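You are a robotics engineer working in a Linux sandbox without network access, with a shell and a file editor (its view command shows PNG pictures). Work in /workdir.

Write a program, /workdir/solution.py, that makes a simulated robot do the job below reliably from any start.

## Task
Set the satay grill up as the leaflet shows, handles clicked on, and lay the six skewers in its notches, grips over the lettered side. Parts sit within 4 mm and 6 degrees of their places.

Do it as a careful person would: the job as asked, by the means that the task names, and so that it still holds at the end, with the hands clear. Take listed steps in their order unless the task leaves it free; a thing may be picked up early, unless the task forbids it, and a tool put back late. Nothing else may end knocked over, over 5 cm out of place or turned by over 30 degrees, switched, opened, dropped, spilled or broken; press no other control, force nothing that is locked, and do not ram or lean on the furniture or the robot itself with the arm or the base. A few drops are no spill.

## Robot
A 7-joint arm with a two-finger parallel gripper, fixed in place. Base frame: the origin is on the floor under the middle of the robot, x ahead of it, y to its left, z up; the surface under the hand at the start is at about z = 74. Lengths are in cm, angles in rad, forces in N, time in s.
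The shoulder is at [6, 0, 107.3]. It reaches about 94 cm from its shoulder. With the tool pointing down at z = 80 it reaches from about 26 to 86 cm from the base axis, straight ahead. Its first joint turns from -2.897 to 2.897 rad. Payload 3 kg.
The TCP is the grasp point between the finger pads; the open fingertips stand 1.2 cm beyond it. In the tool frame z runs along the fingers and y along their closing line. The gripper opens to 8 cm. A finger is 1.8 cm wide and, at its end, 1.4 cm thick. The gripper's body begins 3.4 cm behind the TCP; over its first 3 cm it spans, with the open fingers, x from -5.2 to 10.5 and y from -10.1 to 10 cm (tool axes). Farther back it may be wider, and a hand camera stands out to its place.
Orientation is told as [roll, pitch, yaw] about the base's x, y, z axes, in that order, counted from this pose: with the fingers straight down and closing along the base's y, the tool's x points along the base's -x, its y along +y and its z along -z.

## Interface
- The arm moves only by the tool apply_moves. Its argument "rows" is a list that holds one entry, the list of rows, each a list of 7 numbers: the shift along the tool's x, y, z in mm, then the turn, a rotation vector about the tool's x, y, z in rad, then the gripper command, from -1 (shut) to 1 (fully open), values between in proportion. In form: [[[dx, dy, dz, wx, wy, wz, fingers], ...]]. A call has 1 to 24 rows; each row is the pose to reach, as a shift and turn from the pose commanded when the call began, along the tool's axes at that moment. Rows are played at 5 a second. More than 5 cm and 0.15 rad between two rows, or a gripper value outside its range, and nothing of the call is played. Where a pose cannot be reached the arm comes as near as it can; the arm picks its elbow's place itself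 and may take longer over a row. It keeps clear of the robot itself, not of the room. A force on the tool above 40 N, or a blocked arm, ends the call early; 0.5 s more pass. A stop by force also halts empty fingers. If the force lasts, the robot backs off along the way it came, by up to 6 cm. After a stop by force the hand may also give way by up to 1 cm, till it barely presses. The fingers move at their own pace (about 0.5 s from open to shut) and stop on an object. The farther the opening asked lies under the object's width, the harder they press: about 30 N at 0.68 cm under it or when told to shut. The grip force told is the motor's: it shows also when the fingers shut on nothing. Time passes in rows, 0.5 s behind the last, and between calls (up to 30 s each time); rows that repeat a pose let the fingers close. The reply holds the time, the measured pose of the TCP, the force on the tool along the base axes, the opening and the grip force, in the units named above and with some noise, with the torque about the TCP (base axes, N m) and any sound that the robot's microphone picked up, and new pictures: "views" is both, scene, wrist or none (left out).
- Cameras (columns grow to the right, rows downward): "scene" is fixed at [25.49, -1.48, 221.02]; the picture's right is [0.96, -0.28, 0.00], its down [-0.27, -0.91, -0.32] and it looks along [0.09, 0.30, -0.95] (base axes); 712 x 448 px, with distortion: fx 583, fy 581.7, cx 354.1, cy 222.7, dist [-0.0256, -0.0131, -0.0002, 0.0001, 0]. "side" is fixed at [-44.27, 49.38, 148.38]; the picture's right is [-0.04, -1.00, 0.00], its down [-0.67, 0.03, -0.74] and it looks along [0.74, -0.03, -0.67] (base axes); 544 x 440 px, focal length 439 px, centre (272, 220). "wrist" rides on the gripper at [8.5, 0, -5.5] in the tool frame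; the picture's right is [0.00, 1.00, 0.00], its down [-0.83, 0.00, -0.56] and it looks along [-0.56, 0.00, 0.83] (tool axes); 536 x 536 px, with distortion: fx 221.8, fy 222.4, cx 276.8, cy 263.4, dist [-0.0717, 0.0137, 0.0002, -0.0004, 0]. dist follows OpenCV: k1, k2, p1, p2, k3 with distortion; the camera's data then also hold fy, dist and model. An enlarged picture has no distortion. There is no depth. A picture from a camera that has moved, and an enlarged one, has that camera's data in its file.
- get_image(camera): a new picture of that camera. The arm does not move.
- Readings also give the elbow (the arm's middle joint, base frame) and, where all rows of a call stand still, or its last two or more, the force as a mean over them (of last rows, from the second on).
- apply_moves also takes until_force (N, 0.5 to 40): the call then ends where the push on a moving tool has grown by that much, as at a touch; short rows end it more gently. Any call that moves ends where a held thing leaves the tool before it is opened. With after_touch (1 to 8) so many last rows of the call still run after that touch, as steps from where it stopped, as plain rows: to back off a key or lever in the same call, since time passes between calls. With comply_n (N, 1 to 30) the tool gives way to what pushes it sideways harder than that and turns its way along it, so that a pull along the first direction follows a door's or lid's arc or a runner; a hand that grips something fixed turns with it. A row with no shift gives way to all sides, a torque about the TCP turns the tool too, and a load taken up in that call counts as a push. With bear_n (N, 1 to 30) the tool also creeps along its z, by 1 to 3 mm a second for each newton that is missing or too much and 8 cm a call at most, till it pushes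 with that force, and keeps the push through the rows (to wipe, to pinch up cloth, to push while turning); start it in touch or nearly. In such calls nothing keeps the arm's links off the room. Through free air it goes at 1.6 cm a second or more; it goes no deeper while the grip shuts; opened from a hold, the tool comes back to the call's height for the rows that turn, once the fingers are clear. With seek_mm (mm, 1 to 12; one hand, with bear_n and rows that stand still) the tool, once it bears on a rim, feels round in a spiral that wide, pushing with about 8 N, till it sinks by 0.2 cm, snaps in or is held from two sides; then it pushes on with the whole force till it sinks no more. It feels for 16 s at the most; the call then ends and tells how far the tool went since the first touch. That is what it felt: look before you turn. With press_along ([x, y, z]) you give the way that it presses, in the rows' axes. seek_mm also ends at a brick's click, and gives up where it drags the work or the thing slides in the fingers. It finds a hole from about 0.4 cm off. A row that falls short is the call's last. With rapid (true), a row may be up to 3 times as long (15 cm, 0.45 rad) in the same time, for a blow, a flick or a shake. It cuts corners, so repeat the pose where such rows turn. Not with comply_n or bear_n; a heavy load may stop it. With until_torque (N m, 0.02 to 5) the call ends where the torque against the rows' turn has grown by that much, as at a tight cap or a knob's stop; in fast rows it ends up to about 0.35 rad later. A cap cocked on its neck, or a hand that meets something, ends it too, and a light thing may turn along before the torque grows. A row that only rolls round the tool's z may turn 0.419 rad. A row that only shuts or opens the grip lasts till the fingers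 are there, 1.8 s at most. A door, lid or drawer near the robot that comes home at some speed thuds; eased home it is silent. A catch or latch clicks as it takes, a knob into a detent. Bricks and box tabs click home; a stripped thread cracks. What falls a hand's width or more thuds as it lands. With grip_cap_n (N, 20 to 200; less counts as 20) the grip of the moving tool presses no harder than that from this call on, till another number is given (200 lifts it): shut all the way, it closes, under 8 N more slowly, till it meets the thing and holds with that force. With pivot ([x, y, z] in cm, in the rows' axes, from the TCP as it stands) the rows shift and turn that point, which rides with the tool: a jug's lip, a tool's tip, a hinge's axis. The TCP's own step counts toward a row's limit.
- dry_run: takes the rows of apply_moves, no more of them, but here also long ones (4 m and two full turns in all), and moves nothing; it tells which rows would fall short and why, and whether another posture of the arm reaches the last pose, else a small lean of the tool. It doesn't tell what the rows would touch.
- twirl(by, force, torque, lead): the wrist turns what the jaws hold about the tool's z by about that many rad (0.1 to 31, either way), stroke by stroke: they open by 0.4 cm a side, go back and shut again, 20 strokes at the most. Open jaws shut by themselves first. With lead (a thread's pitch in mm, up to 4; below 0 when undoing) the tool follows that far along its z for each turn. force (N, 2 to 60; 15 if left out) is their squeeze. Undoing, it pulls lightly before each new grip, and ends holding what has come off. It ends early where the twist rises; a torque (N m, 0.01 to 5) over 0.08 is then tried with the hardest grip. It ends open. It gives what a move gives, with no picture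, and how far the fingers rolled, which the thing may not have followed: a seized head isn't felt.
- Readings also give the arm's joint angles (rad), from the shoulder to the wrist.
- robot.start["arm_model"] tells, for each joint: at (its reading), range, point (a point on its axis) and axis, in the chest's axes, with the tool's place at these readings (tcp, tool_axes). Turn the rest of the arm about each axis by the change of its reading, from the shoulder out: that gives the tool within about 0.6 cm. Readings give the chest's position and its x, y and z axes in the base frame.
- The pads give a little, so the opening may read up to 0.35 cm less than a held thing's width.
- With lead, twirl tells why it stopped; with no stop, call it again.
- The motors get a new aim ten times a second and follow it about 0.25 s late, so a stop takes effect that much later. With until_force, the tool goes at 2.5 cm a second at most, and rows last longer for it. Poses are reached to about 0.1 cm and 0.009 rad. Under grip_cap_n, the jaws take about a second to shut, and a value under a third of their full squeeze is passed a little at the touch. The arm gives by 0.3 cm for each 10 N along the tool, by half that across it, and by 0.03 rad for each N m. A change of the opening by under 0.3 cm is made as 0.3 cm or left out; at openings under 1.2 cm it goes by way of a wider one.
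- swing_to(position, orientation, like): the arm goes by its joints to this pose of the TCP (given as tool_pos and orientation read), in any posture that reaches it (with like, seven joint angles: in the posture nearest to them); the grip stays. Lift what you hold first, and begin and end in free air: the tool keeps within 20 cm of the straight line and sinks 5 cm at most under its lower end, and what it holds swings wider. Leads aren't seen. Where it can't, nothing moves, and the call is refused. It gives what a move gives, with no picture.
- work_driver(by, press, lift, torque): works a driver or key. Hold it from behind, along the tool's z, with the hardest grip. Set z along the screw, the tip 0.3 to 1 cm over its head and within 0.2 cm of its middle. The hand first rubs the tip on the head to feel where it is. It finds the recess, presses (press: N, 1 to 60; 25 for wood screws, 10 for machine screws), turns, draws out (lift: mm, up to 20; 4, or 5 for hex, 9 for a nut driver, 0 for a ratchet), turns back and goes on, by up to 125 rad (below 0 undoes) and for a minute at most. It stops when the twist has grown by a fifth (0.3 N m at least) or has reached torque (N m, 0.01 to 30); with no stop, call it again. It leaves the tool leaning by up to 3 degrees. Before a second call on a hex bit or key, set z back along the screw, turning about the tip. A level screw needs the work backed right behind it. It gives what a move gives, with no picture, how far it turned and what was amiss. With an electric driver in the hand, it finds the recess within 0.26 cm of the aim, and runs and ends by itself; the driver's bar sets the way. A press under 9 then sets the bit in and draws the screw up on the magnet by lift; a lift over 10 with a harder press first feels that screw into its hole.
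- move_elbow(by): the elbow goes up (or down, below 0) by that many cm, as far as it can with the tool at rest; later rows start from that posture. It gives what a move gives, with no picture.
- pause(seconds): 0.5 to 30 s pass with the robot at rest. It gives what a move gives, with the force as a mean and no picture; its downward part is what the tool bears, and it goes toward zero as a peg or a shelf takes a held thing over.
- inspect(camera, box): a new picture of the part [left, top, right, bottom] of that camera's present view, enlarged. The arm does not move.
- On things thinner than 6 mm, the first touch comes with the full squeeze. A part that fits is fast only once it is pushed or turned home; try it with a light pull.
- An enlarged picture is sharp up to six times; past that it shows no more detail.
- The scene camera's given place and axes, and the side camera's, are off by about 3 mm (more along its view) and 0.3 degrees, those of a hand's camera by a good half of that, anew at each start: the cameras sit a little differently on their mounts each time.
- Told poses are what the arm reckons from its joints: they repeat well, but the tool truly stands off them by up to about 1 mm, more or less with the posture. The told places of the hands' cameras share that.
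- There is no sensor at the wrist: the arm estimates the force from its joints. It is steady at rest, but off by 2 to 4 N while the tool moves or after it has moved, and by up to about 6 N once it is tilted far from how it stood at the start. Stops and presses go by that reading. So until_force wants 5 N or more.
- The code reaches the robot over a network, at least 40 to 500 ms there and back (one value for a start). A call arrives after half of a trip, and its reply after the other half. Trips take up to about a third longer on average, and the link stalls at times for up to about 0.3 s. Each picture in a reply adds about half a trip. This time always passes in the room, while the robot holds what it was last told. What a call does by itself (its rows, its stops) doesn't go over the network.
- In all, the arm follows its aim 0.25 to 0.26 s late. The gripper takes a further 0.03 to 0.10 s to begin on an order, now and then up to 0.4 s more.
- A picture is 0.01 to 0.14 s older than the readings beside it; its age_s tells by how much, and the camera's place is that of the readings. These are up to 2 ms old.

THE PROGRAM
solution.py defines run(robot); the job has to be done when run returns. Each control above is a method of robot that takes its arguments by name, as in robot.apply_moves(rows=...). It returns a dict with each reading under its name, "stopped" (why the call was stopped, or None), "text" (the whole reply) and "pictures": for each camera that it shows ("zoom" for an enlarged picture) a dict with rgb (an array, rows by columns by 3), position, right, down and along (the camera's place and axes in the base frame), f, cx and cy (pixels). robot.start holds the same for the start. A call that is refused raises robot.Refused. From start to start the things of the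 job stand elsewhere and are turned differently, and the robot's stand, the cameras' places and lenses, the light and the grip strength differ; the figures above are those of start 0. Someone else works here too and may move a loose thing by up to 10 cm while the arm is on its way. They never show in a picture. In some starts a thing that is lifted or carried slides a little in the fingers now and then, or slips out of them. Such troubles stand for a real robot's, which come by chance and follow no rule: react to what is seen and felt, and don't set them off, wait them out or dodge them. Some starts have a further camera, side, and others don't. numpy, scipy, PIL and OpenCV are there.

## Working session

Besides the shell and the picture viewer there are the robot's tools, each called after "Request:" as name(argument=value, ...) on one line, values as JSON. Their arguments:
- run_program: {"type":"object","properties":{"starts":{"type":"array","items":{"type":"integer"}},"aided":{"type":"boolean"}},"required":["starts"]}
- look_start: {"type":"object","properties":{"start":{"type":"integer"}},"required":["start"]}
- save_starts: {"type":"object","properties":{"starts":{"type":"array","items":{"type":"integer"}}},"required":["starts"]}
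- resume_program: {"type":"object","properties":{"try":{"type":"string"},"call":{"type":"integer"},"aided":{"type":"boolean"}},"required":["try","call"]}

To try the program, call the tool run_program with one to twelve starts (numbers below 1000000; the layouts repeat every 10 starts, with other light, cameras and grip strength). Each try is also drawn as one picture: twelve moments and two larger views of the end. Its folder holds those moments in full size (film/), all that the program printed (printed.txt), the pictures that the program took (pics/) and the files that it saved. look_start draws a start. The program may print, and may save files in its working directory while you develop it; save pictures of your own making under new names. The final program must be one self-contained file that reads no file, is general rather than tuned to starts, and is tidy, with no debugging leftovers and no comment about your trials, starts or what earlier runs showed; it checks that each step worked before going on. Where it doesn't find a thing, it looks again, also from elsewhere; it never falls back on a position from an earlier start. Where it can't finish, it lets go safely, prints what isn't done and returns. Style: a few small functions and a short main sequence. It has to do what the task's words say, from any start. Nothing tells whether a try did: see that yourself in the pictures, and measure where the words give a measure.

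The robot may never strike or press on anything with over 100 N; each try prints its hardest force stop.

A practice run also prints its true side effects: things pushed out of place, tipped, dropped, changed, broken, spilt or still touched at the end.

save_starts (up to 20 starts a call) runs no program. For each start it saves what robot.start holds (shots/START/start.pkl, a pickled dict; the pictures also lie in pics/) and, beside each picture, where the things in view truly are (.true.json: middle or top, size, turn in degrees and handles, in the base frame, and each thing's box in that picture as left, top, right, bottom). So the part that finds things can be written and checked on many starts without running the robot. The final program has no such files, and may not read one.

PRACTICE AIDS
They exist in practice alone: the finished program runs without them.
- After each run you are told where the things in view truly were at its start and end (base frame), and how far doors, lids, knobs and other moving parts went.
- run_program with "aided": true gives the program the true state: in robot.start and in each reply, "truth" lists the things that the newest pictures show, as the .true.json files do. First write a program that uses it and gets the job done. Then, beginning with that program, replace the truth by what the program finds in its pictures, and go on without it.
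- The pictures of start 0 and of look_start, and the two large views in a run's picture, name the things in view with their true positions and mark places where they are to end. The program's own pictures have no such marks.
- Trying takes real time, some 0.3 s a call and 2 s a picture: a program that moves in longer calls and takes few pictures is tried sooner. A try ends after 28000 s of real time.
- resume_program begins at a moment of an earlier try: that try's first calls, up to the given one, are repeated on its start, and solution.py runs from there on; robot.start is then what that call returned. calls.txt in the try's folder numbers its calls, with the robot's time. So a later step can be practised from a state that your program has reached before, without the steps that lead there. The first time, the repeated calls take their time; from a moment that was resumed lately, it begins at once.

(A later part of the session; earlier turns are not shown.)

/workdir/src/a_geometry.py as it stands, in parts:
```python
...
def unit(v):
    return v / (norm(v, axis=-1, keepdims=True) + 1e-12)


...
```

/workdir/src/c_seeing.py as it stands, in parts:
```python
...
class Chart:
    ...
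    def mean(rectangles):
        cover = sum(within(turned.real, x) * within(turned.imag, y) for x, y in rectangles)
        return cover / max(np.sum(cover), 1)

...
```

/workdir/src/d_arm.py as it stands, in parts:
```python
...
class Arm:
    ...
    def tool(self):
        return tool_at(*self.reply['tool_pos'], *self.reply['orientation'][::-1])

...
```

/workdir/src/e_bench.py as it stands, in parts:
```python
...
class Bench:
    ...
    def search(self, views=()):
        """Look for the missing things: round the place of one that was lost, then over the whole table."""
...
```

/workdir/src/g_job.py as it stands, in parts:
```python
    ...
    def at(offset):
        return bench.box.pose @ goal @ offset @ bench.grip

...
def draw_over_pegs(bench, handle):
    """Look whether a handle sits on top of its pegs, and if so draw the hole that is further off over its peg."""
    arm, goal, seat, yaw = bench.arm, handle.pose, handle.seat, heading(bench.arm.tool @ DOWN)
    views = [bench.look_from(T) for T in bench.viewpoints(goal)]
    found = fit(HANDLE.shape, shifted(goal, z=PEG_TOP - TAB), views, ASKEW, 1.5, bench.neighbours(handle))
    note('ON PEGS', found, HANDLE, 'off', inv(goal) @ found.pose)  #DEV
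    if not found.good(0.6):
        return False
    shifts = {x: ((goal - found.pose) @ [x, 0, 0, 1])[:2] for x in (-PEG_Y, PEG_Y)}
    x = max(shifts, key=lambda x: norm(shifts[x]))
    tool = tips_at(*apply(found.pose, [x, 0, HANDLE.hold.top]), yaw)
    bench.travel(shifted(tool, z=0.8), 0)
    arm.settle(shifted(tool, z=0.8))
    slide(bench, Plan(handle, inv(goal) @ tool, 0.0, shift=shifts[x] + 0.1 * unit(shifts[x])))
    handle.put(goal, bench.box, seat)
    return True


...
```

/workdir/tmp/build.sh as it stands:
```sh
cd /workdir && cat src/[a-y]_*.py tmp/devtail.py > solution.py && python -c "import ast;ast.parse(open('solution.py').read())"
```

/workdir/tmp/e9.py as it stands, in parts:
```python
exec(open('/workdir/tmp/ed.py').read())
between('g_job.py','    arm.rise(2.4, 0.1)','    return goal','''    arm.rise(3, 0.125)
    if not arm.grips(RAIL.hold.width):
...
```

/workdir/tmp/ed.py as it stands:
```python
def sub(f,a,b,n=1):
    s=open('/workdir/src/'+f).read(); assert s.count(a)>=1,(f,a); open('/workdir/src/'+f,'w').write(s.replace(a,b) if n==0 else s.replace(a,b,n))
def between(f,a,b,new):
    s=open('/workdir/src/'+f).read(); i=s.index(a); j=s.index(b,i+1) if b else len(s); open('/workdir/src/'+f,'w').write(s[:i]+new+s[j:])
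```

Request:
run_program(starts=[20,21,22,23,24,25,26,27], aided=true)

```text
start 20: the program ran to its end; ended at 310 s after 190 calls; force stops 0; side effects: none; picture: runs/049_start20/film.png
truly, at the start (base frame, cm): grill firebox middle [39.8, 41.1, 79.1], turned -46.0 degrees; fire grate middle [20.2, 57.0, 76.2], turned 46.0 degrees; charcoal log middle [9.3, 65.1, 75.7], turned 103.0 degrees; charcoal log middle [36.2, 80.6, 75.7], turned 87.0 degrees; charcoal log middle [12.3, 75.1, 75.7], turned -147.0 degrees; charcoal log middle [23.5, 80.1, 75.7], turned 25.0 degrees; notched rail middle [27.5, 29.0, 76.3], turned -41.0 degrees; notched rail middle [30.3, 32.3, 76.3], turned -41.0 degrees; shrimp skewer middle [47.5, 7.2, 75.4], turned -123.0 degrees; vegetable skewer middle [72.4, 19.7, 75.6], turned -150.0 degrees; shrimp skewer middle [56.6, 9.7, 75.5], turned 45.0 degrees; shrimp skewer middle [60.2, 13.3, 75.5], turned 45.0 degrees; vegetable skewer middle [67.7, 38.6, 74.8], turned -143.0 degrees; shrimp skewer middle [63.8, 16.9, 75.5], turned 45.0 degrees; grill handle middle [-5.2, 65.8, 75.2], turned -88.0 degrees; grill handle middle [3.4, 53.8, 75.2], turned 150.0 degrees
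truly, at the end (base frame, cm): grill firebox middle [39.8, 41.1, 79.1], turned -46.0 degrees; fire grate middle [20.2, 57.0, 76.2], turned 46.0 degrees; charcoal log middle [9.3, 65.1, 75.7], turned 103.0 degrees; charcoal log middle [36.2, 80.6, 75.7], turned 87.0 degrees; charcoal log middle [12.3, 75.1, 75.7], turned -147.0 degrees; charcoal log middle [23.5, 80.1, 75.7], turned 25.0 degrees; notched rail middle [27.5, 29.0, 76.3], turned -41.0 degrees; notched rail middle [30.3, 32.3, 76.3], turned -41.0 degrees; shrimp skewer middle [47.5, 7.2, 75.4], turned -123.0 degrees; vegetable skewer middle [72.4, 19.7, 75.6], turned -150.0 degrees; shrimp skewer middle [56.6, 9.7, 75.5], turned 45.0 degrees; shrimp skewer middle [60.2, 13.3, 75.5], turned 45.0 degrees; vegetable skewer middle [67.7, 38.6, 74.8], turned -143.0 degrees; shrimp skewer middle [63.8, 16.9, 75.5], turned 45.0 degrees; grill handle middle [51.9, 28.6, 75.2], turned 133.0 degrees; grill handle middle [28.4, 52.8, 81.7], turned 134.0 degrees
Trying again: a handle does not click on
Trying again: no handle can be reached
Trying again: no handle can be reached
Trying again: no handle can be reached
Trying again: no handle can be reached
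Trying again: no handle can be reached
Trying again: no handle can be reached

start 21: the program ran to its end; ended at 268 s after 143 calls; force stops 0; side effects: none; picture: runs/049_start21/film.png
truly, at the start (base frame, cm): grill firebox middle [55.6, 33.3, 79.1], turned -47.0 degrees; fire grate middle [35.1, 54.7, 76.2], turned 60.0 degrees; charcoal log middle [18.4, 62.1, 75.7], turned -41.0 degrees; charcoal log middle [37.6, 77.9, 75.7], turned -71.0 degrees; charcoal log middle [22.8, 72.0, 75.7], turned 49.0 degrees; charcoal log middle [55.1, 50.7, 75.7], turned -134.0 degrees; notched rail middle [42.2, 22.3, 76.3], turned -46.0 degrees; notched rail middle [45.4, 25.4, 76.3], turned -46.0 degrees; shrimp skewer middle [64.1, -4.0, 75.1], turned -128.0 degrees; vegetable skewer middle [81.6, 13.4, 75.6], turned 45.0 degrees; shrimp skewer middle [70.7, 2.6, 75.5], turned 45.0 degrees; shrimp skewer middle [74.4, 6.2, 75.5], turned 45.0 degrees; vegetable skewer middle [86.1, 15.4, 75.6], turned -132.0 degrees; shrimp skewer middle [78.0, 9.8, 75.5], turned 45.0 degrees; grill handle middle [9.8, 56.2, 75.2], turned 31.0 degrees; grill handle middle [18.1, 44.9, 75.2], turned 59.0 degrees
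truly, at the end (base frame, cm): grill firebox middle [55.6, 33.3, 79.1], turned -47.0 degrees; fire grate middle [35.1, 54.7, 76.2], turned 60.0 degrees; charcoal log middle [18.4, 62.1, 75.7], turned -41.0 degrees; charcoal log middle [37.6, 77.9, 75.7], turned -71.0 degrees; charcoal log middle [22.8, 72.0, 75.7], turned 49.0 degrees; charcoal log middle [55.1, 50.7, 75.7], turned -134.0 degrees; notched rail middle [42.2, 22.3, 76.3], turned -46.0 degrees; notched rail middle [45.4, 25.4, 76.3], turned -46.0 degrees; shrimp skewer middle [64.1, -4.0, 75.1], turned -128.0 degrees; vegetable skewer middle [81.6, 13.4, 75.6], turned 45.0 degrees; shrimp skewer middle [70.7, 2.6, 75.5], turned 45.0 degrees; shrimp skewer middle [74.4, 6.2, 75.5], turned 45.0 degrees; vegetable skewer middle [86.1, 15.4, 75.6], turned -132.0 degrees; shrimp skewer middle [78.0, 9.8, 75.5], turned 45.0 degrees; grill handle middle [66.6, 21.3, 81.7], turned -48.0 degrees; grill handle middle [44.6, 45.3, 81.7], turned -48.0 degrees

start 22: the program ran to its end; ended at 168 s after 91 calls; force stops 0; side effects: none; picture: runs/049_start22/film.png
truly, at the start (base frame, cm): grill firebox middle [46.8, 34.4, 79.1], turned -51.0 degrees; fire grate middle [28.2, 53.8, 76.2], turned 49.0 degrees; charcoal log middle [5.3, 55.6, 75.7], turned -61.0 degrees; charcoal log middle [43.1, 79.4, 75.7], turned -140.0 degrees; charcoal log middle [37.4, 74.4, 75.7], turned -138.0 degrees; charcoal log middle [58.0, 48.3, 75.7], turned 3.0 degrees; notched rail middle [37.1, 17.5, 76.3], turned -50.0 degrees; notched rail middle [40.4, 20.3, 76.3], turned -50.0 degrees; shrimp skewer middle [58.3, -5.4, 75.1], turned -142.0 degrees; vegetable skewer middle [75.6, 11.9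, 75.6], turned 40.0 degrees; shrimp skewer middle [63.8, 2.1, 75.5], turned 40.0 degrees; shrimp skewer middle [67.7, 5.4, 75.5], turned 40.0 degrees; vegetable skewer middle [72.2, 37.4, 74.8], turned -136.0 degrees; shrimp skewer middle [71.7, 8.7, 75.5], turned 40.0 degrees; grill handle middle [16.0, 39.3, 75.2], turned 79.0 degrees; grill handle middle [17.9, 60.5, 75.2], turned 118.0 degrees
truly, at the end (base frame, cm): 
Trying again: a handle does not click on
Trying again: no handle can be reached
Trying again: no handle can be reached
Trying again: no handle can be reached
Trying again: no handle can be reached
Trying again: no handle can be reached
Trying again: no handle can be reached

start 23: the program ran to its end; ended at 209 s after 114 calls; force stops 0; side effects: none; picture: runs/049_start23/film.png
truly, at the start (base frame, cm): grill firebox middle [52.0, 14.6, 79.1], turned -92.0 degrees; fire grate middle [53.0, 41.7, 76.2], turned 0.0 degrees; charcoal log middle [44.5, 60.5, 75.7], turned -143.0 degrees; charcoal log middle [71.4, 32.0, 75.7], turned 77.0 degrees; charcoal log middle [56.3, 57.9, 75.7], turned -175.0 degrees; charcoal log middle [66.7, 57.7, 75.7], turned 74.0 degrees; notched rail middle [35.3, 18.3, 76.3], turned -91.0 degrees; notched rail middle [39.7, 18.2, 76.3], turned -91.0 degrees; shrimp skewer middle [36.0, -12.8, 75.5], turned 2.0 degrees; vegetable skewer middle [69.2, 13.7, 74.8], turned -163.0 degrees; shrimp skewer middle [42.3, -18.3, 75.5], turned -3.0 degrees; shrimp skewer middle [47.4, -18.5, 75.5], turned -3.0 degrees; vegetable skewer middle [60.3, -21.4, 75.6], turned 2.0 degrees; shrimp skewer middle [52.5, -18.7, 75.5], turned -3.0 degrees; grill handle middle [34.4, 48.6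, 75.2], turned -21.0 degrees; grill handle middle [33.1, 63.1, 75.2], turned 53.0 degrees
truly, at the end (base frame, cm): grill firebox middle [52.0, 14.6, 79.1], turned -92.0 degrees; fire grate middle [53.0, 41.7, 76.2], turned 0.0 degrees; charcoal log middle [44.5, 60.5, 75.7], turned -143.0 degrees; charcoal log middle [71.4, 32.0, 75.7], turned 77.0 degrees; charcoal log middle [56.3, 57.9, 75.7], turned -175.0 degrees; charcoal log middle [66.7, 57.7, 75.7], turned 74.0 degrees; notched rail middle [35.3, 18.3, 76.3], turned -91.0 degrees; notched rail middle [39.7, 18.2, 76.3], turned -91.0 degrees; shrimp skewer middle [36.0, -12.8, 75.5], turned 2.0 degrees; vegetable skewer middle [69.2, 13.7, 74.8], turned -163.0 degrees; shrimp skewer middle [42.3, -18.3, 75.5], turned -3.0 degrees; shrimp skewer middle [47.4, -18.5, 75.5], turned -3.0 degrees; vegetable skewer middle [60.3, -21.4, 75.6], turned 2.0 degrees; shrimp skewer middle [52.5, -18.7, 75.5], turned -3.0 degrees; grill handle middle [52.0, 31.9, 75.2], turned 113.0 degrees; grill handle middle [33.1, 63.1, 75.2], turned 53.0 degrees
Trying again: a handle does not click on
Trying again: no handle can be reached
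Trying again: no handle can be reached
Trying again: no handle can be reached
Trying again: no handle can be reached
Trying again: no handle can be reached
Trying again: no handle can be reached

start 24: the program ran to its end; ended at 251 s after 126 calls; force stops 1, the hardest at 40 N; side effects: none; picture: runs/049_start24/film.png
truly, at the start (base frame, cm): grill firebox middle [58.7, 22.5, 79.1], turned -41.0 degrees; fire grate middle [37.7, 39.0, 76.2], turned 48.0 degrees; charcoal log middle [16.9, 55.0, 75.7], turned -80.0 degrees; charcoal log middle [42.0, 71.8, 75.7], turned -67.0 degrees; charcoal log middle [33.5, 63.1, 75.7], turned 123.0 degrees; charcoal log middle [29.2, 50.2, 75.7], turned -68.0 degrees; notched rail middle [42.2, 8.3, 76.3], turned -49.0 degrees; notched rail middle [45.5, 11.2, 76.3], turned -49.0 degrees; shrimp skewer middle [61.3, -14.3, 75.2], turned -135.0 degrees; vegetable skewer middle [82.6, -1.9, 75.6], turned 45.0 degrees; shrimp skewer middle [71.8, -12.7, 75.5], turned 45.0 degrees; shrimp skewer middle [75.4, -9.1, 75.5], turned 45.0 degrees; vegetable skewer middle [86.2, 1.7, 75.6], turned 45.0 degrees; shrimp skewer middle [79.0, -5.5, 75.5], turned 45.0 degrees; grill handle middle [13.9, 40.1, 75.2], turned -78.0 degrees; grill handle middle [25.9, 24.2, 75.2], turned -106.0 degrees
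truly, at the end (base frame, cm): grill firebox middle [58.7, 22.5, 79.1], turned -41.0 degrees; fire grate middle [37.7, 39.0, 76.2], turned 48.0 degrees; charcoal log middle [16.9, 55.0, 75.7], turned -80.0 degrees; charcoal log middle [42.0, 71.8, 75.7], turned -67.0 degrees; charcoal log middle [33.5, 63.1, 75.7], turned 123.0 degrees; charcoal log middle [29.2, 50.2, 75.7], turned -68.0 degrees; notched rail middle [42.2, 8.3, 76.3], turned -49.0 degrees; notched rail middle [45.5, 11.2, 76.3], turned -49.0 degrees; shrimp skewer middle [61.3, -14.3, 75.2], turned -135.0 degrees; vegetable skewer middle [82.6, -1.9, 75.6], turned 45.0 degrees; shrimp skewer middle [71.8, -12.7, 75.5], turned 45.0 degrees; shrimp skewer middle [75.4, -9.1, 75.5], turned 45.0 degrees; vegetable skewer middle [86.2, 1.7, 75.6], turned 45.0 degrees; shrimp skewer middle [79.0, -5.5, 75.5], turned 45.0 degrees; grill handle middle [71.0, 11.9, 81.7], turned -40.0 degrees; grill handle middle [46.4, 33.2, 81.7], turned 139.0 degrees

start 25: the program ran to its end; ended at 207 s after 120 calls; force stops 0; side effects: none; picture: runs/049_start25/film.png
truly, at the start (base frame, cm): grill firebox middle [47.7, 41.4, 79.1], turned -40.0 degrees; fire grate middle [31.5, 60.9, 76.2], turned 46.0 degrees; charcoal log middle [5.0, 70.5, 75.7], turned -13.0 degrees; charcoal log middle [19.4, 74.0, 75.7], turned -112.0 degrees; charcoal log middle [51.3, 59.7, 75.7], turned -41.0 degrees; charcoal log middle [44.1, 78.2, 75.7], turned -141.0 degrees; notched rail middle [33.6, 29.8, 76.3], turned -44.0 degrees; notched rail middle [36.6, 33.0, 76.3], turned -44.0 degrees; shrimp skewer middle [60.2, 1.9, 75.5], turned 45.0 degrees; vegetable skewer middle [74.5, 16.4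, 75.6], turned 45.0 degrees; shrimp skewer middle [63.8, 5.5, 75.5], turned 45.0 degrees; shrimp skewer middle [67.3, 9.2, 75.5], turned 45.0 degrees; vegetable skewer middle [82.7, 22.6, 75.4], turned -103.0 degrees; shrimp skewer middle [70.9, 12.8, 75.5], turned 45.0 degrees; grill handle middle [9.2, 56.0, 75.2], turned 76.0 degrees; grill handle middle [18.1, 43.9, 75.2], turned 54.0 degrees
truly, at the end (base frame, cm): grill firebox middle [47.7, 41.4, 79.1], turned -40.0 degrees; fire grate middle [31.5, 60.9, 76.2], turned 46.0 degrees; charcoal log middle [5.0, 70.5, 75.7], turned -13.0 degrees; charcoal log middle [19.4, 74.0, 75.7], turned -112.0 degrees; charcoal log middle [51.3, 59.7, 75.7], turned -41.0 degrees; charcoal log middle [44.1, 78.2, 75.7], turned -141.0 degrees; notched rail middle [33.6, 29.8, 76.3], turned -44.0 degrees; notched rail middle [36.6, 33.0, 76.3], turned -44.0 degrees; shrimp skewer middle [60.2, 1.9, 75.5], turned 45.0 degrees; vegetable skewer middle [74.5, 16.4, 75.6], turned 45.0 degrees; shrimp skewer middle [63.8, 5.5, 75.5], turned 45.0 degrees; shrimp skewer middle [67.3, 9.2, 75.5], turned 45.0 degrees; vegetable skewer middle [82.7, 22.6, 75.4], turned -103.0 degrees; shrimp skewer middle [70.9, 12.8, 75.5], turned 45.0 degrees; grill handle middle [60.2, 31.0, 81.7], turned -40.0 degrees; grill handle middle [35.2, 51.9, 81.7], turned -40.0 degrees

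start 26: the program ran to its end; ended at 308 s after 190 calls; force stops 0; side effects: none; picture: runs/049_start26/film.png
truly, at the start (base frame, cm): grill firebox middle [41.5, 40.5, 79.1], turned -42.0 degrees; fire grate middle [22.1, 59.9, 76.2], turned 45.0 degrees; charcoal log middle [3.5, 70.9, 75.7], turned -31.0 degrees; charcoal log middle [16.2, 75.3, 75.7], turned -101.0 degrees; charcoal log middle [37.6, 74.4, 75.7], turned -124.0 degrees; charcoal log middle [25.2, 83.9, 75.7], turned 138.0 degrees; notched rail middle [26.3, 30.0, 76.3], turned -47.0 degrees; notched rail middle [29.5, 33.0, 76.3], turned -47.0 degrees; shrimp skewer middle [50.6, 1.2, 75.2], turned 38.0 degrees; vegetable skewer middle [67.2, 19.7, 75.6], turned 47.0 degrees; shrimp skewer middle [56.7, 8.5, 75.5], turned 47.0 degrees; shrimp skewer middle [60.2, 12.2, 75.5], turned 47.0 degrees; vegetable skewer middle [62.1, 40.7, 74.8], turned -116.0 degrees; shrimp skewer middle [63.7, 16.0, 75.5], turned 47.0 degrees; grill handle middle [2.3, 54.5, 75.2], turned 54.0 degrees; grill handle middle [10.6, 44.1, 75.2], turned 67.0 degrees
truly, at the end (base frame, cm): grill firebox middle [41.5, 40.5, 79.1], turned -42.0 degrees; fire grate middle [22.1, 59.9, 76.2], turned 45.0 degrees; charcoal log middle [3.5, 70.9, 75.7], turned -31.0 degrees; charcoal log middle [16.2, 75.3, 75.7], turned -101.0 degrees; charcoal log middle [37.6, 74.4, 75.7], turned -124.0 degrees; charcoal log middle [25.2, 83.9, 75.7], turned 138.0 degrees; notched rail middle [26.3, 30.0, 76.3], turned -47.0 degrees; notched rail middle [29.5, 33.0, 76.3], turned -47.0 degrees; shrimp skewer middle [50.6, 1.2, 75.2], turned 38.0 degrees; vegetable skewer middle [67.2, 19.7, 75.6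], turned 47.0 degrees; shrimp skewer middle [56.7, 8.5, 75.5], turned 47.0 degrees; shrimp skewer middle [60.2, 12.2, 75.5], turned 47.0 degrees; vegetable skewer middle [62.1, 40.7, 74.8], turned -116.0 degrees; shrimp skewer middle [63.8, 16.0, 75.5], turned 48.0 degrees; grill handle middle [55.7, 29.2, 75.1], turned -46.0 degrees; grill handle middle [29.4, 51.5, 81.7], turned -42.0 degrees
Trying again: a handle does not click on
Trying again: no handle can be reached
Trying again: no handle can be reached
Trying again: no handle can be reached
Trying again: no handle can be reached
Trying again: no handle can be reached
Trying again: no handle can be reached

start 27: the program ran to its end; ended at 234 s after 128 calls; force stops 0; side effects: none; picture: runs/049_start27/film.png
truly, at the start (base frame, cm): grill firebox middle [41.3, 49.9, 79.1], turned -36.0 degrees; fire grate middle [19.9, 65.1, 76.2], turned 44.0 degrees; charcoal log middle [-0.3, 80.8, 75.7], turned 137.0 degrees; charcoal log middle [16.7, 78.6, 75.7], turned 50.0 degrees; charcoal log middle [45.9, 65.3, 75.7], turned -144.0 degrees; charcoal log middle [30.0, 83.1, 75.7], turned 132.0 degrees; notched rail middle [28.7, 35.7, 76.3], turned -45.0 degrees; notched rail middle [31.8, 38.8, 76.3], turned -45.0 degrees; shrimp skewer middle [46.1, 13.1, 74.7], turned 46.0 degrees; vegetable skewer middle [68.1, 29.3, 75.6], turned 51.0 degrees; shrimp skewer middle [58.3, 13.1, 75.5], turned -129.0 degrees; shrimp skewer middle [61.7, 21.4, 75.5], turned 51.0 degrees; vegetable skewer middle [74.7, 31.7, 75.6], turned -138.0 degrees; shrimp skewer middle [64.9, 25.4, 75.5], turned 51.0 degrees; grill handle middle [2.3, 64.5, 75.2], turned 83.0 degrees; grill handle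 middle [10.4, 48.2, 75.2], turned -137.0 degrees
truly, at the end (base frame, cm): grill firebox middle [41.3, 49.9, 79.1], turned -36.0 degrees; fire grate middle [19.9, 65.1, 76.2], turned 44.0 degrees; charcoal log middle [-0.3, 80.8, 75.7], turned 137.0 degrees; charcoal log middle [16.7, 78.6, 75.7], turned 50.0 degrees; charcoal log middle [45.9, 65.3, 75.7], turned -144.0 degrees; charcoal log middle [30.0, 83.1, 75.7], turned 132.0 degrees; notched rail middle [28.7, 35.7, 76.3], turned -45.0 degrees; notched rail middle [31.8, 38.8, 76.3], turned -45.0 degrees; shrimp skewer middle [46.1, 13.1, 74.7], turned 46.0 degrees; vegetable skewer middle [68.1, 29.3, 75.6], turned 51.0 degrees; shrimp skewer middle [58.3, 13.1, 75.5], turned -129.0 degrees; shrimp skewer middle [61.7, 21.4, 75.5], turned 51.0 degrees; vegetable skewer middle [74.7, 31.7, 75.6], turned -138.0 degrees; shrimp skewer middle [64.9, 25.4, 75.5], turned 51.0 degrees; grill handle middle [54.4, 40.2, 81.7], turned -37.0 degrees; grill handle middle [28.2, 59.5, 81.7], turned 144.0 degrees
```

```bash
cd /workdir; for d in runs/049_start*; do echo "== $d"; grep -E "TROUBLE|END|OFFSET|STOPPED|press|ON PEGS|TIP" $d/log.txt | sed -E 's/ON PEGS \[[^]]*\]/ON PEGS/; s/ [0-9]+s\]/]/' | cut -c1-150 | head -24; grep -A12 Traceback $d/printed.txt | tail -5; done
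```

```text
== runs/049_start20
[53] OFFSET [0.39 -0.09 1.25]
[61] press False 1.346 [1.0, -0.9, 3.9]
[69] ON PEGS s=0.95 n=293 err=[0.1 0.1 0.3 0.2] handle off [0.37 0.05 1.51 -1.75 -0.36 2.58]
[82] press False 1.356 [0.8, -0.9, 2.7]
[90] ON PEGS s=0.92 n=293 err=[0.1 0. 0.3 0.1] handle off [0.24 0.02 1.5 -1.79 -0.57 3.16]
[103] press False 1.336 [0.4, -1.5, 5.9]
[111] ON PEGS s=0.95 n=295 err=[0.1 0. 0.3 -0.4] handle off [0.23 0.1 1.51 -1.28 -0.24 3.13]
[122] press False 1.346 [1.2, -0.6, 4.6]
[130] ON PEGS s=0.91 n=296 err=[0. 0. 0.3 -0.6] handle off [0.17 0.09 1.51 -0.49 -0.42 3.13]
[141] press True 0.066 [-3.4, -8.2, 28.4]
[166] OFFSET [-0.33 -0.07 0.73]
[174] press False -1.236 [1.7, 0.3, 0.7]
[182] ON PEGS s=0.03 n=310 err=[0.7 0.2 8.6 -2.1] tilt=180 handle off [-0.67 -1.21 2. -2.74 3.93 7.1]
[182] TROUBLE a handle does not click on
[189] TROUBLE no handle can be reached
[189] TROUBLE no handle can be reached
[189] TROUBLE no handle can be reached
[189] TROUBLE no handle can be reached
[189] TROUBLE no handle can be reached
[189] TROUBLE no handle can be reached
[189] TROUBLE no handle can be reached
[189] STOPPED no handle can be reached
[189] END [(75.2, 180), (81.7, 0)]
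== runs/049_start21
[46] OFFSET [0.29 -0.06 1.48]
[54] press False 1.347 [2.0, -0.3, 5.9]
[62] ON PEGS s=0.94 n=241 err=[0. 0.1 0.2 0.] handle off [0.31 0.02 1.46 -1.54 0.13 2.38]
[74] press False 1.357 [1.4, -1.2, 2.9]
[82] ON PEGS s=0.97 n=237 err=[0. 0. 0.1 -0.2] handle off [0.27 -0.02 1.44 -1.78 0.14 3.01]
[95] press True 0.047 [-7.0, -9.4, 27.1]
[116] OFFSET [0.34 -0.09 -1.26]
[124] press False 1.334 [1.8, -1.3, 4.3]
[132] ON PEGS s=0.96 n=331 err=[0. 0. 0.1 0.] handle off [0.33 -0.15 1.44 1.33 0.05 -1.68]
[141] press True 0.044 [-11.1, -2.8, 28.2]
[142] END [(81.7, 0), (81.7, 0)]
== runs/049_start22
[41] OFFSET [0.37 0.13 0.88]
[48] press False -1.181 [-0.4, -1.2, -0.1]
[56] ON PEGS s=0.11 n=336 err=[-0.2 0.3 -1.3 -1.8] handle off [-0.22 0.24 1.04 -1.63 -5.3 12.94]
[56] TROUBLE a handle does not click on
[89] press True -0.025 [-5.7, -7.1, 28.5]
[90] TROUBLE no handle can be reached
[90] TROUBLE no handle can be reached
[90] TROUBLE no handle can be reached
[90] TROUBLE no handle can be reached
[90] TROUBLE no handle can be reached
[90] TROUBLE no handle can be reached
[90] TROUBLE no handle can be reached
[90] STOPPED no handle can be reached
[90] END []
== runs/049_start23
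[48] OFFSET [-0.38 -0.07 -1.3]
[56] press False 1.350 [-0.7, 1.2, 7.1]
[64] ON PEGS s=0.99 n=332 err=[0. 0.1 0.2 -0.1] handle off [-0.42 0.1 1.52 1.76 -0.56 1.54]
[77] press False 1.350 [-1.3, 0.1, 5.6]
[85] ON PEGS s=0.97 n=335 err=[0. 0.1 0.2 -0.4] handle off [-0.26 0.17 1.47 1.41 -0.28 1.65]
[98] press False -1.130 [0.4, 0.6, 3.1]
[106] ON PEGS s=0.03 n=311 err=[-1.2 0.6 7.5 -23.8] tilt=180 handle off [0.87 0.88 0.99 1.03 0.96 -0.54]
[106] TROUBLE a handle does not click on
[113] TROUBLE no handle can be reached
[113] TROUBLE no handle can be reached
[113] TROUBLE no handle can be reached
[113] TROUBLE no handle can be reached
[113] TROUBLE no handle can be reached
[113] TROUBLE no handle can be reached
[113] TROUBLE no handle can be reached
[113] STOPPED no handle can be reached
[113] END [(75.2, 180), (75.2, 0)]
== runs/049_start24
[46] OFFSET [-0.38 -0.03 -1.36]
[54] press False 1.529 [1.9, 0.5, 2.4]
[62] ON PEGS s=0.85 n=324 err=[0.1 -0.4 0.4 -0.5] handle off [0.02 0.32 0.47 0.09 0.72 11.89]
[74] press True 0.029 [-7.1, -6.9, 28.1]
[99] OFFSET [-0.35 0.13 -1.35]
[107] press False 1.358 [-1.7, -1.5, -0.8]
[115] ON PEGS s=0.87 n=260 err=[0. 0. 0.1 0.2] handle off [-0.41 -0.21 1.44 0.8 -0.01 -1.74]
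[124] press True 0.068 [-10.8, -1.3, 24.7]
[125] END [(81.7, 0), (81.7, 0)]
== runs/049_start25
[44] OFFSET [-0.31 -0.05 -1.45]
[51] press False 1.290 [0.0, -1.4, 3.0]
[59] ON PEGS s=0.84 n=305 err=[0. 0.2 0.3 0.5] handle off [-0.36 0.1 1.61 1.57 -1.74 6.67]
[69] press False 1.320 [0.4, -0.7, 2.9]
[77] ON PEGS s=0.81 n=276 err=[0. 0.1 0.3 0.2] handle off [-0.2 0.07 1.57 1.24 -1.26 6.13]
[89] press True 0.020 [-4.1, -6.6, 25.2]
[110] OFFSET [-0.29 0.06 0.82]
[118] press True 0.033 [-7.7, -3.6, 24.9]
[119] END [(81.7, 0), (81.7, 0)]
== runs/049_start26
[55] OFFSET [-0.35 -0.09 0.5]
[61] press False 1.338 [-0.9, -0.1, 3.6]
[69] ON PEGS s=0.91 n=267 err=[-0.1 0.1 0.1 0.2] handle off [-0.36 -0.03 1.49 -0.31 -0.18 3.4]
[82] press False 1.238 [0.7, 0.7, 0.4]
[90] ON PEGS s=0.95 n=261 err=[0. 0.1 0.2 0.2] handle off [-0.01 0.06 0.32 0.65 0.13 2.92]
[103] press True 0.068 [-3.3, -6.7, 27.2]
[126] OFFSET [0.29 -0.08 -0.9]
[134] press False 1.327 [-0.7, -1.8, 5.0]
[142] ON PEGS s=0.87 n=261 err=[0. 0.1 0.1 -0.2] handle off [0.48 -0.01 1.46 1.42 0.46 1.16]
[154] press False 1.337 [0.1, 0.6, 3.9]
[162] ON PEGS s=0.88 n=261 err=[0. 0. 0.1 -0.4] handle off [0.41 -0.04 1.44 1.19 0.31 0.01]
[174] press False 1.327 [-0.6, 1.4, 3.2]
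[182] ON PEGS s=0.06 n=335 err=[-1.8 0.5 8.1 -1.3] tilt=90 handle off [-0.61 -1.27 1.58 -4.72 0.52 6.66]
[182] TROUBLE a handle does not click on
[189] TROUBLE no handle can be reached
[189] TROUBLE no handle can be reached
[189] TROUBLE no handle can be reached
[189] TROUBLE no handle can be reached
[189] TROUBLE no handle can be reached
[189] TROUBLE no handle can be reached
[189] TROUBLE no handle can be reached
[189] STOPPED no handle can be reached
[189] END [(75.1, 90), (81.7, 0)]
== runs/049_start27
[43] OFFSET [-0.29 0.02 -0.22]
[51] press False 1.314 [-1.1, 0.6, 6.7]
[59] ON PEGS s=0.93 n=262 err=[0.1 -0.1 0.1 -0.5] handle off [-0.23 0.2 1.48 -0.09 0.02 3.8]
[70] press True 0.044 [-3.8, -8.3, 26.4]
[98] OFFSET [0.28 -0.12 0.82]
[106] press False 1.338 [-0.9, 0.8, 3.5]
[114] ON PEGS s=0.94 n=273 err=[-0.1 -0.1 0. -0.5] handle off [0.3 -0.17 1.39 -0.96 0.16 -1.55]
[126] press True 0.038 [-7.6, -5.9, 27.8]
[127] END [(81.7, 0), (81.7, 0)]
```

```bash
cd /workdir; cat > tmp/t51.py <<'EOF'
import glob,re,os,json,numpy as np
for d in sorted(glob.glob('/workdir/runs/0[234]*_start*')):
    if not os.path.exists(d+'/log.txt'): continue
    L=open(d+'/log.txt').read().split('\n')
    for i,l in enumerate(L):
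        if ('left the tool' in l and 'reply' in l) or 'has slipped' in l:
            prev=[x for x in L[:i] if ' pinch ' in x]
            if not prev or any('FORCED' in x for x in L[max(0,i-2):i]): continue
            c=int(re.match(r'\[(\d+) (\d+)',l).group(1)); t=int(re.match(r'\[(\d+) (\d+)',l).group(2))
            pc,pt=map(int,re.match(r'\[(\d+) (\d+)',prev[-1]).groups())
            row=re.search(r'row (\d+)',l); at=re.search(r' at \[([^\]]*)\]',l)
            print(d[-11:],prev[-1].split('pinch')[1].split()[0],'calls',c-pc,'s',t-pt,'row',row and row.group(1),at and at.group(1).split()[:3])
EOF
python tmp/t51.py
cat > tmp/t52.py <<'EOF'
exec(open('/workdir/tmp/dev.py').read())
import re
rows=[]
for d in sorted(glob.glob('/workdir/runs/049_start*')):
    T=dict(json.loads(l) for l in open(d+'/truths.txt')); looks={r[0]:r for r in map(json.loads,open(d+'/looks.txt'))}
    finals=[t for c in sorted(T)[::-1] for t in T[c] if 'handle' in t['name'] and abs(t['centre'][2]-81.7)<0.06 and t['tilt']==0]
    for l in open(d+'/log.txt'):
        if 'RELEASE' not in l: continue
        c=int(re.match(r'\[(\d+)',l).group(1)); tool=np.array(looks[c][3])
        h=[t for t in T.get(c,[]) if 'handle' in t['name'] and norm(np.array(t['centre'][:2])-tool[:2,3])<3]
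        f=[t for t in finals if norm(np.array(t['centre'][:2])-tool[:2,3])<3]
        if not h or not f: continue
        st=looks[c][6]; B=np.array(st['things'][0][1]); out=unit((tool[:3,3]-B[:3,3])[:2]); out=np.sign(out@B[:2,0])*B[:2,0]
        cam=unit(tool[:2,0]); dlt=np.array(h[0]['centre'][:2])-f[-1]['centre'][:2]
        rows.append([dlt@cam,dlt@out])
R=np.array(rows); print(R.T); print(R.mean(0),R.std(0))
EOF
python tmp/t52.py
```

```text
024_start40 log calls 1 s 2 row 3 ['31.56', '72.94', '81.39']
024_start40 shrimp calls 1 s 1 row 3 ['66.2', '7.25', '80.31']
024_start41 handle calls 1 s 1 row 3 ['9.8', '56.33', '81.51']
024_start41 log calls 2 s 2 row 2 ['36.84', '69.03', '81.52']
024_start46 shrimp calls 1 s 2 row 3 ['62.85', '2.64', '80.34']
027_start48 grate calls 1 s 2 row 4 ['57.92', '41.72', '84.1']
027_start48 rail calls 2 s 3 row 5 ['49.2', '32.57', '88.08']
027_start72 log calls 1 s 2 row 3 ['2.43', '53.98', '81.46']
027_start72 vegetable calls 1 s 1 row 3 ['81.05', '5.33', '80.63']
027_start72 vegetable calls 1 s 1 row 4 ['69.6', '33.95', '82.36']
034_start48 fallen calls 9 s 9 row 5 ['44.73', '35.89', '77.91']
037_start48 fallen calls 1 s 1 row 4 ['49.03', '39.2', '81.36']
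037_start48 fallen calls 2 s 4 row 4 ['42.4', '36.11', '82.63']
038_start48 fallen calls 3 s 4 row 1 ['44.58', '35.86', '80.9']
039_start80 handle calls 1 s 2 row 3 ['-5.21', '65.74', '81.38']
039_start80 log calls 2 s 3 row 5 ['29.36', '64.83', '81.64']
039_start82 vegetable calls 1 s 2 row 4 ['69.89', '34.05', '83.61']
039_start86 log calls 2 s 5 row 11 ['25.55', '57.65', '86.51']
039_start88 log calls 2 s 4 row 11 ['58.61', '35.62', '88.23']
039_start88 log calls 2 s 4 row 10 ['64.74', '32.9', '88.11']
039_start88 shrimp calls 1 s 1 row 3 ['56.09', '-26.54', '80.3']
40_start101 shrimp calls 2 s 5 row 11 ['62.7', '16.9', '88.68']
040_start92 grate calls 1 s 2 row 3 ['28.11', '53.91', '83.45']
040_start92 log calls 1 s 1 row 3 ['61.83', '45.25', '81.96']
040_start92 rail calls 1 s 1 row 3 ['20.47', '36.99', '83.14']
040_start94 log calls 2 s 3 row 11 ['41.84', '46.32', '82.32']
040_start95 handle calls 2 s 2 row 1 ['18.15', '43.84', '81.46']
040_start99 shrimp calls 1 s 1 row 3 ['53.02', '-0.22', '80.37']
045_start25 handle calls 3 s 8 row 4 ['9.26', '56.16', '81.37']
045_start26 handle calls 1 s 1 row 3 ['2.59', '55.13', '81.4']
045_start28 handle calls 2 s 2 row 1 ['53.28', '62.69', '81.52']
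045_start28 handle calls 3 s 4 row 2 ['53.55', '61.13', '81.51']
046_start21 handle calls 1 s 1 row 3 ['19.07', '50.26', '81.4']
046_start25 handle calls 2 s 3 row 1 ['18.36', '43.81', '82.05']
046_start25 handle calls 1 s 2 row 3 ['17.32', '44.49', '81.38']
[[0.   0.   0.06 0.   0.   0.06]
 [0.   0.   0.08 0.   0.   0.08]]
[0.02 0.03] [0.03 0.04]
```

```bash
cd /workdir; python - <<'EOF'
exec(open('/workdir/tmp/ed.py').read())
sub('g_job.py','shifts[x] + 0.1 * unit(shifts[x])','shifts[x] + 0.3 * unit(shifts[x])')
EOF
sh tmp/build.sh
```

```text
(no output)
```

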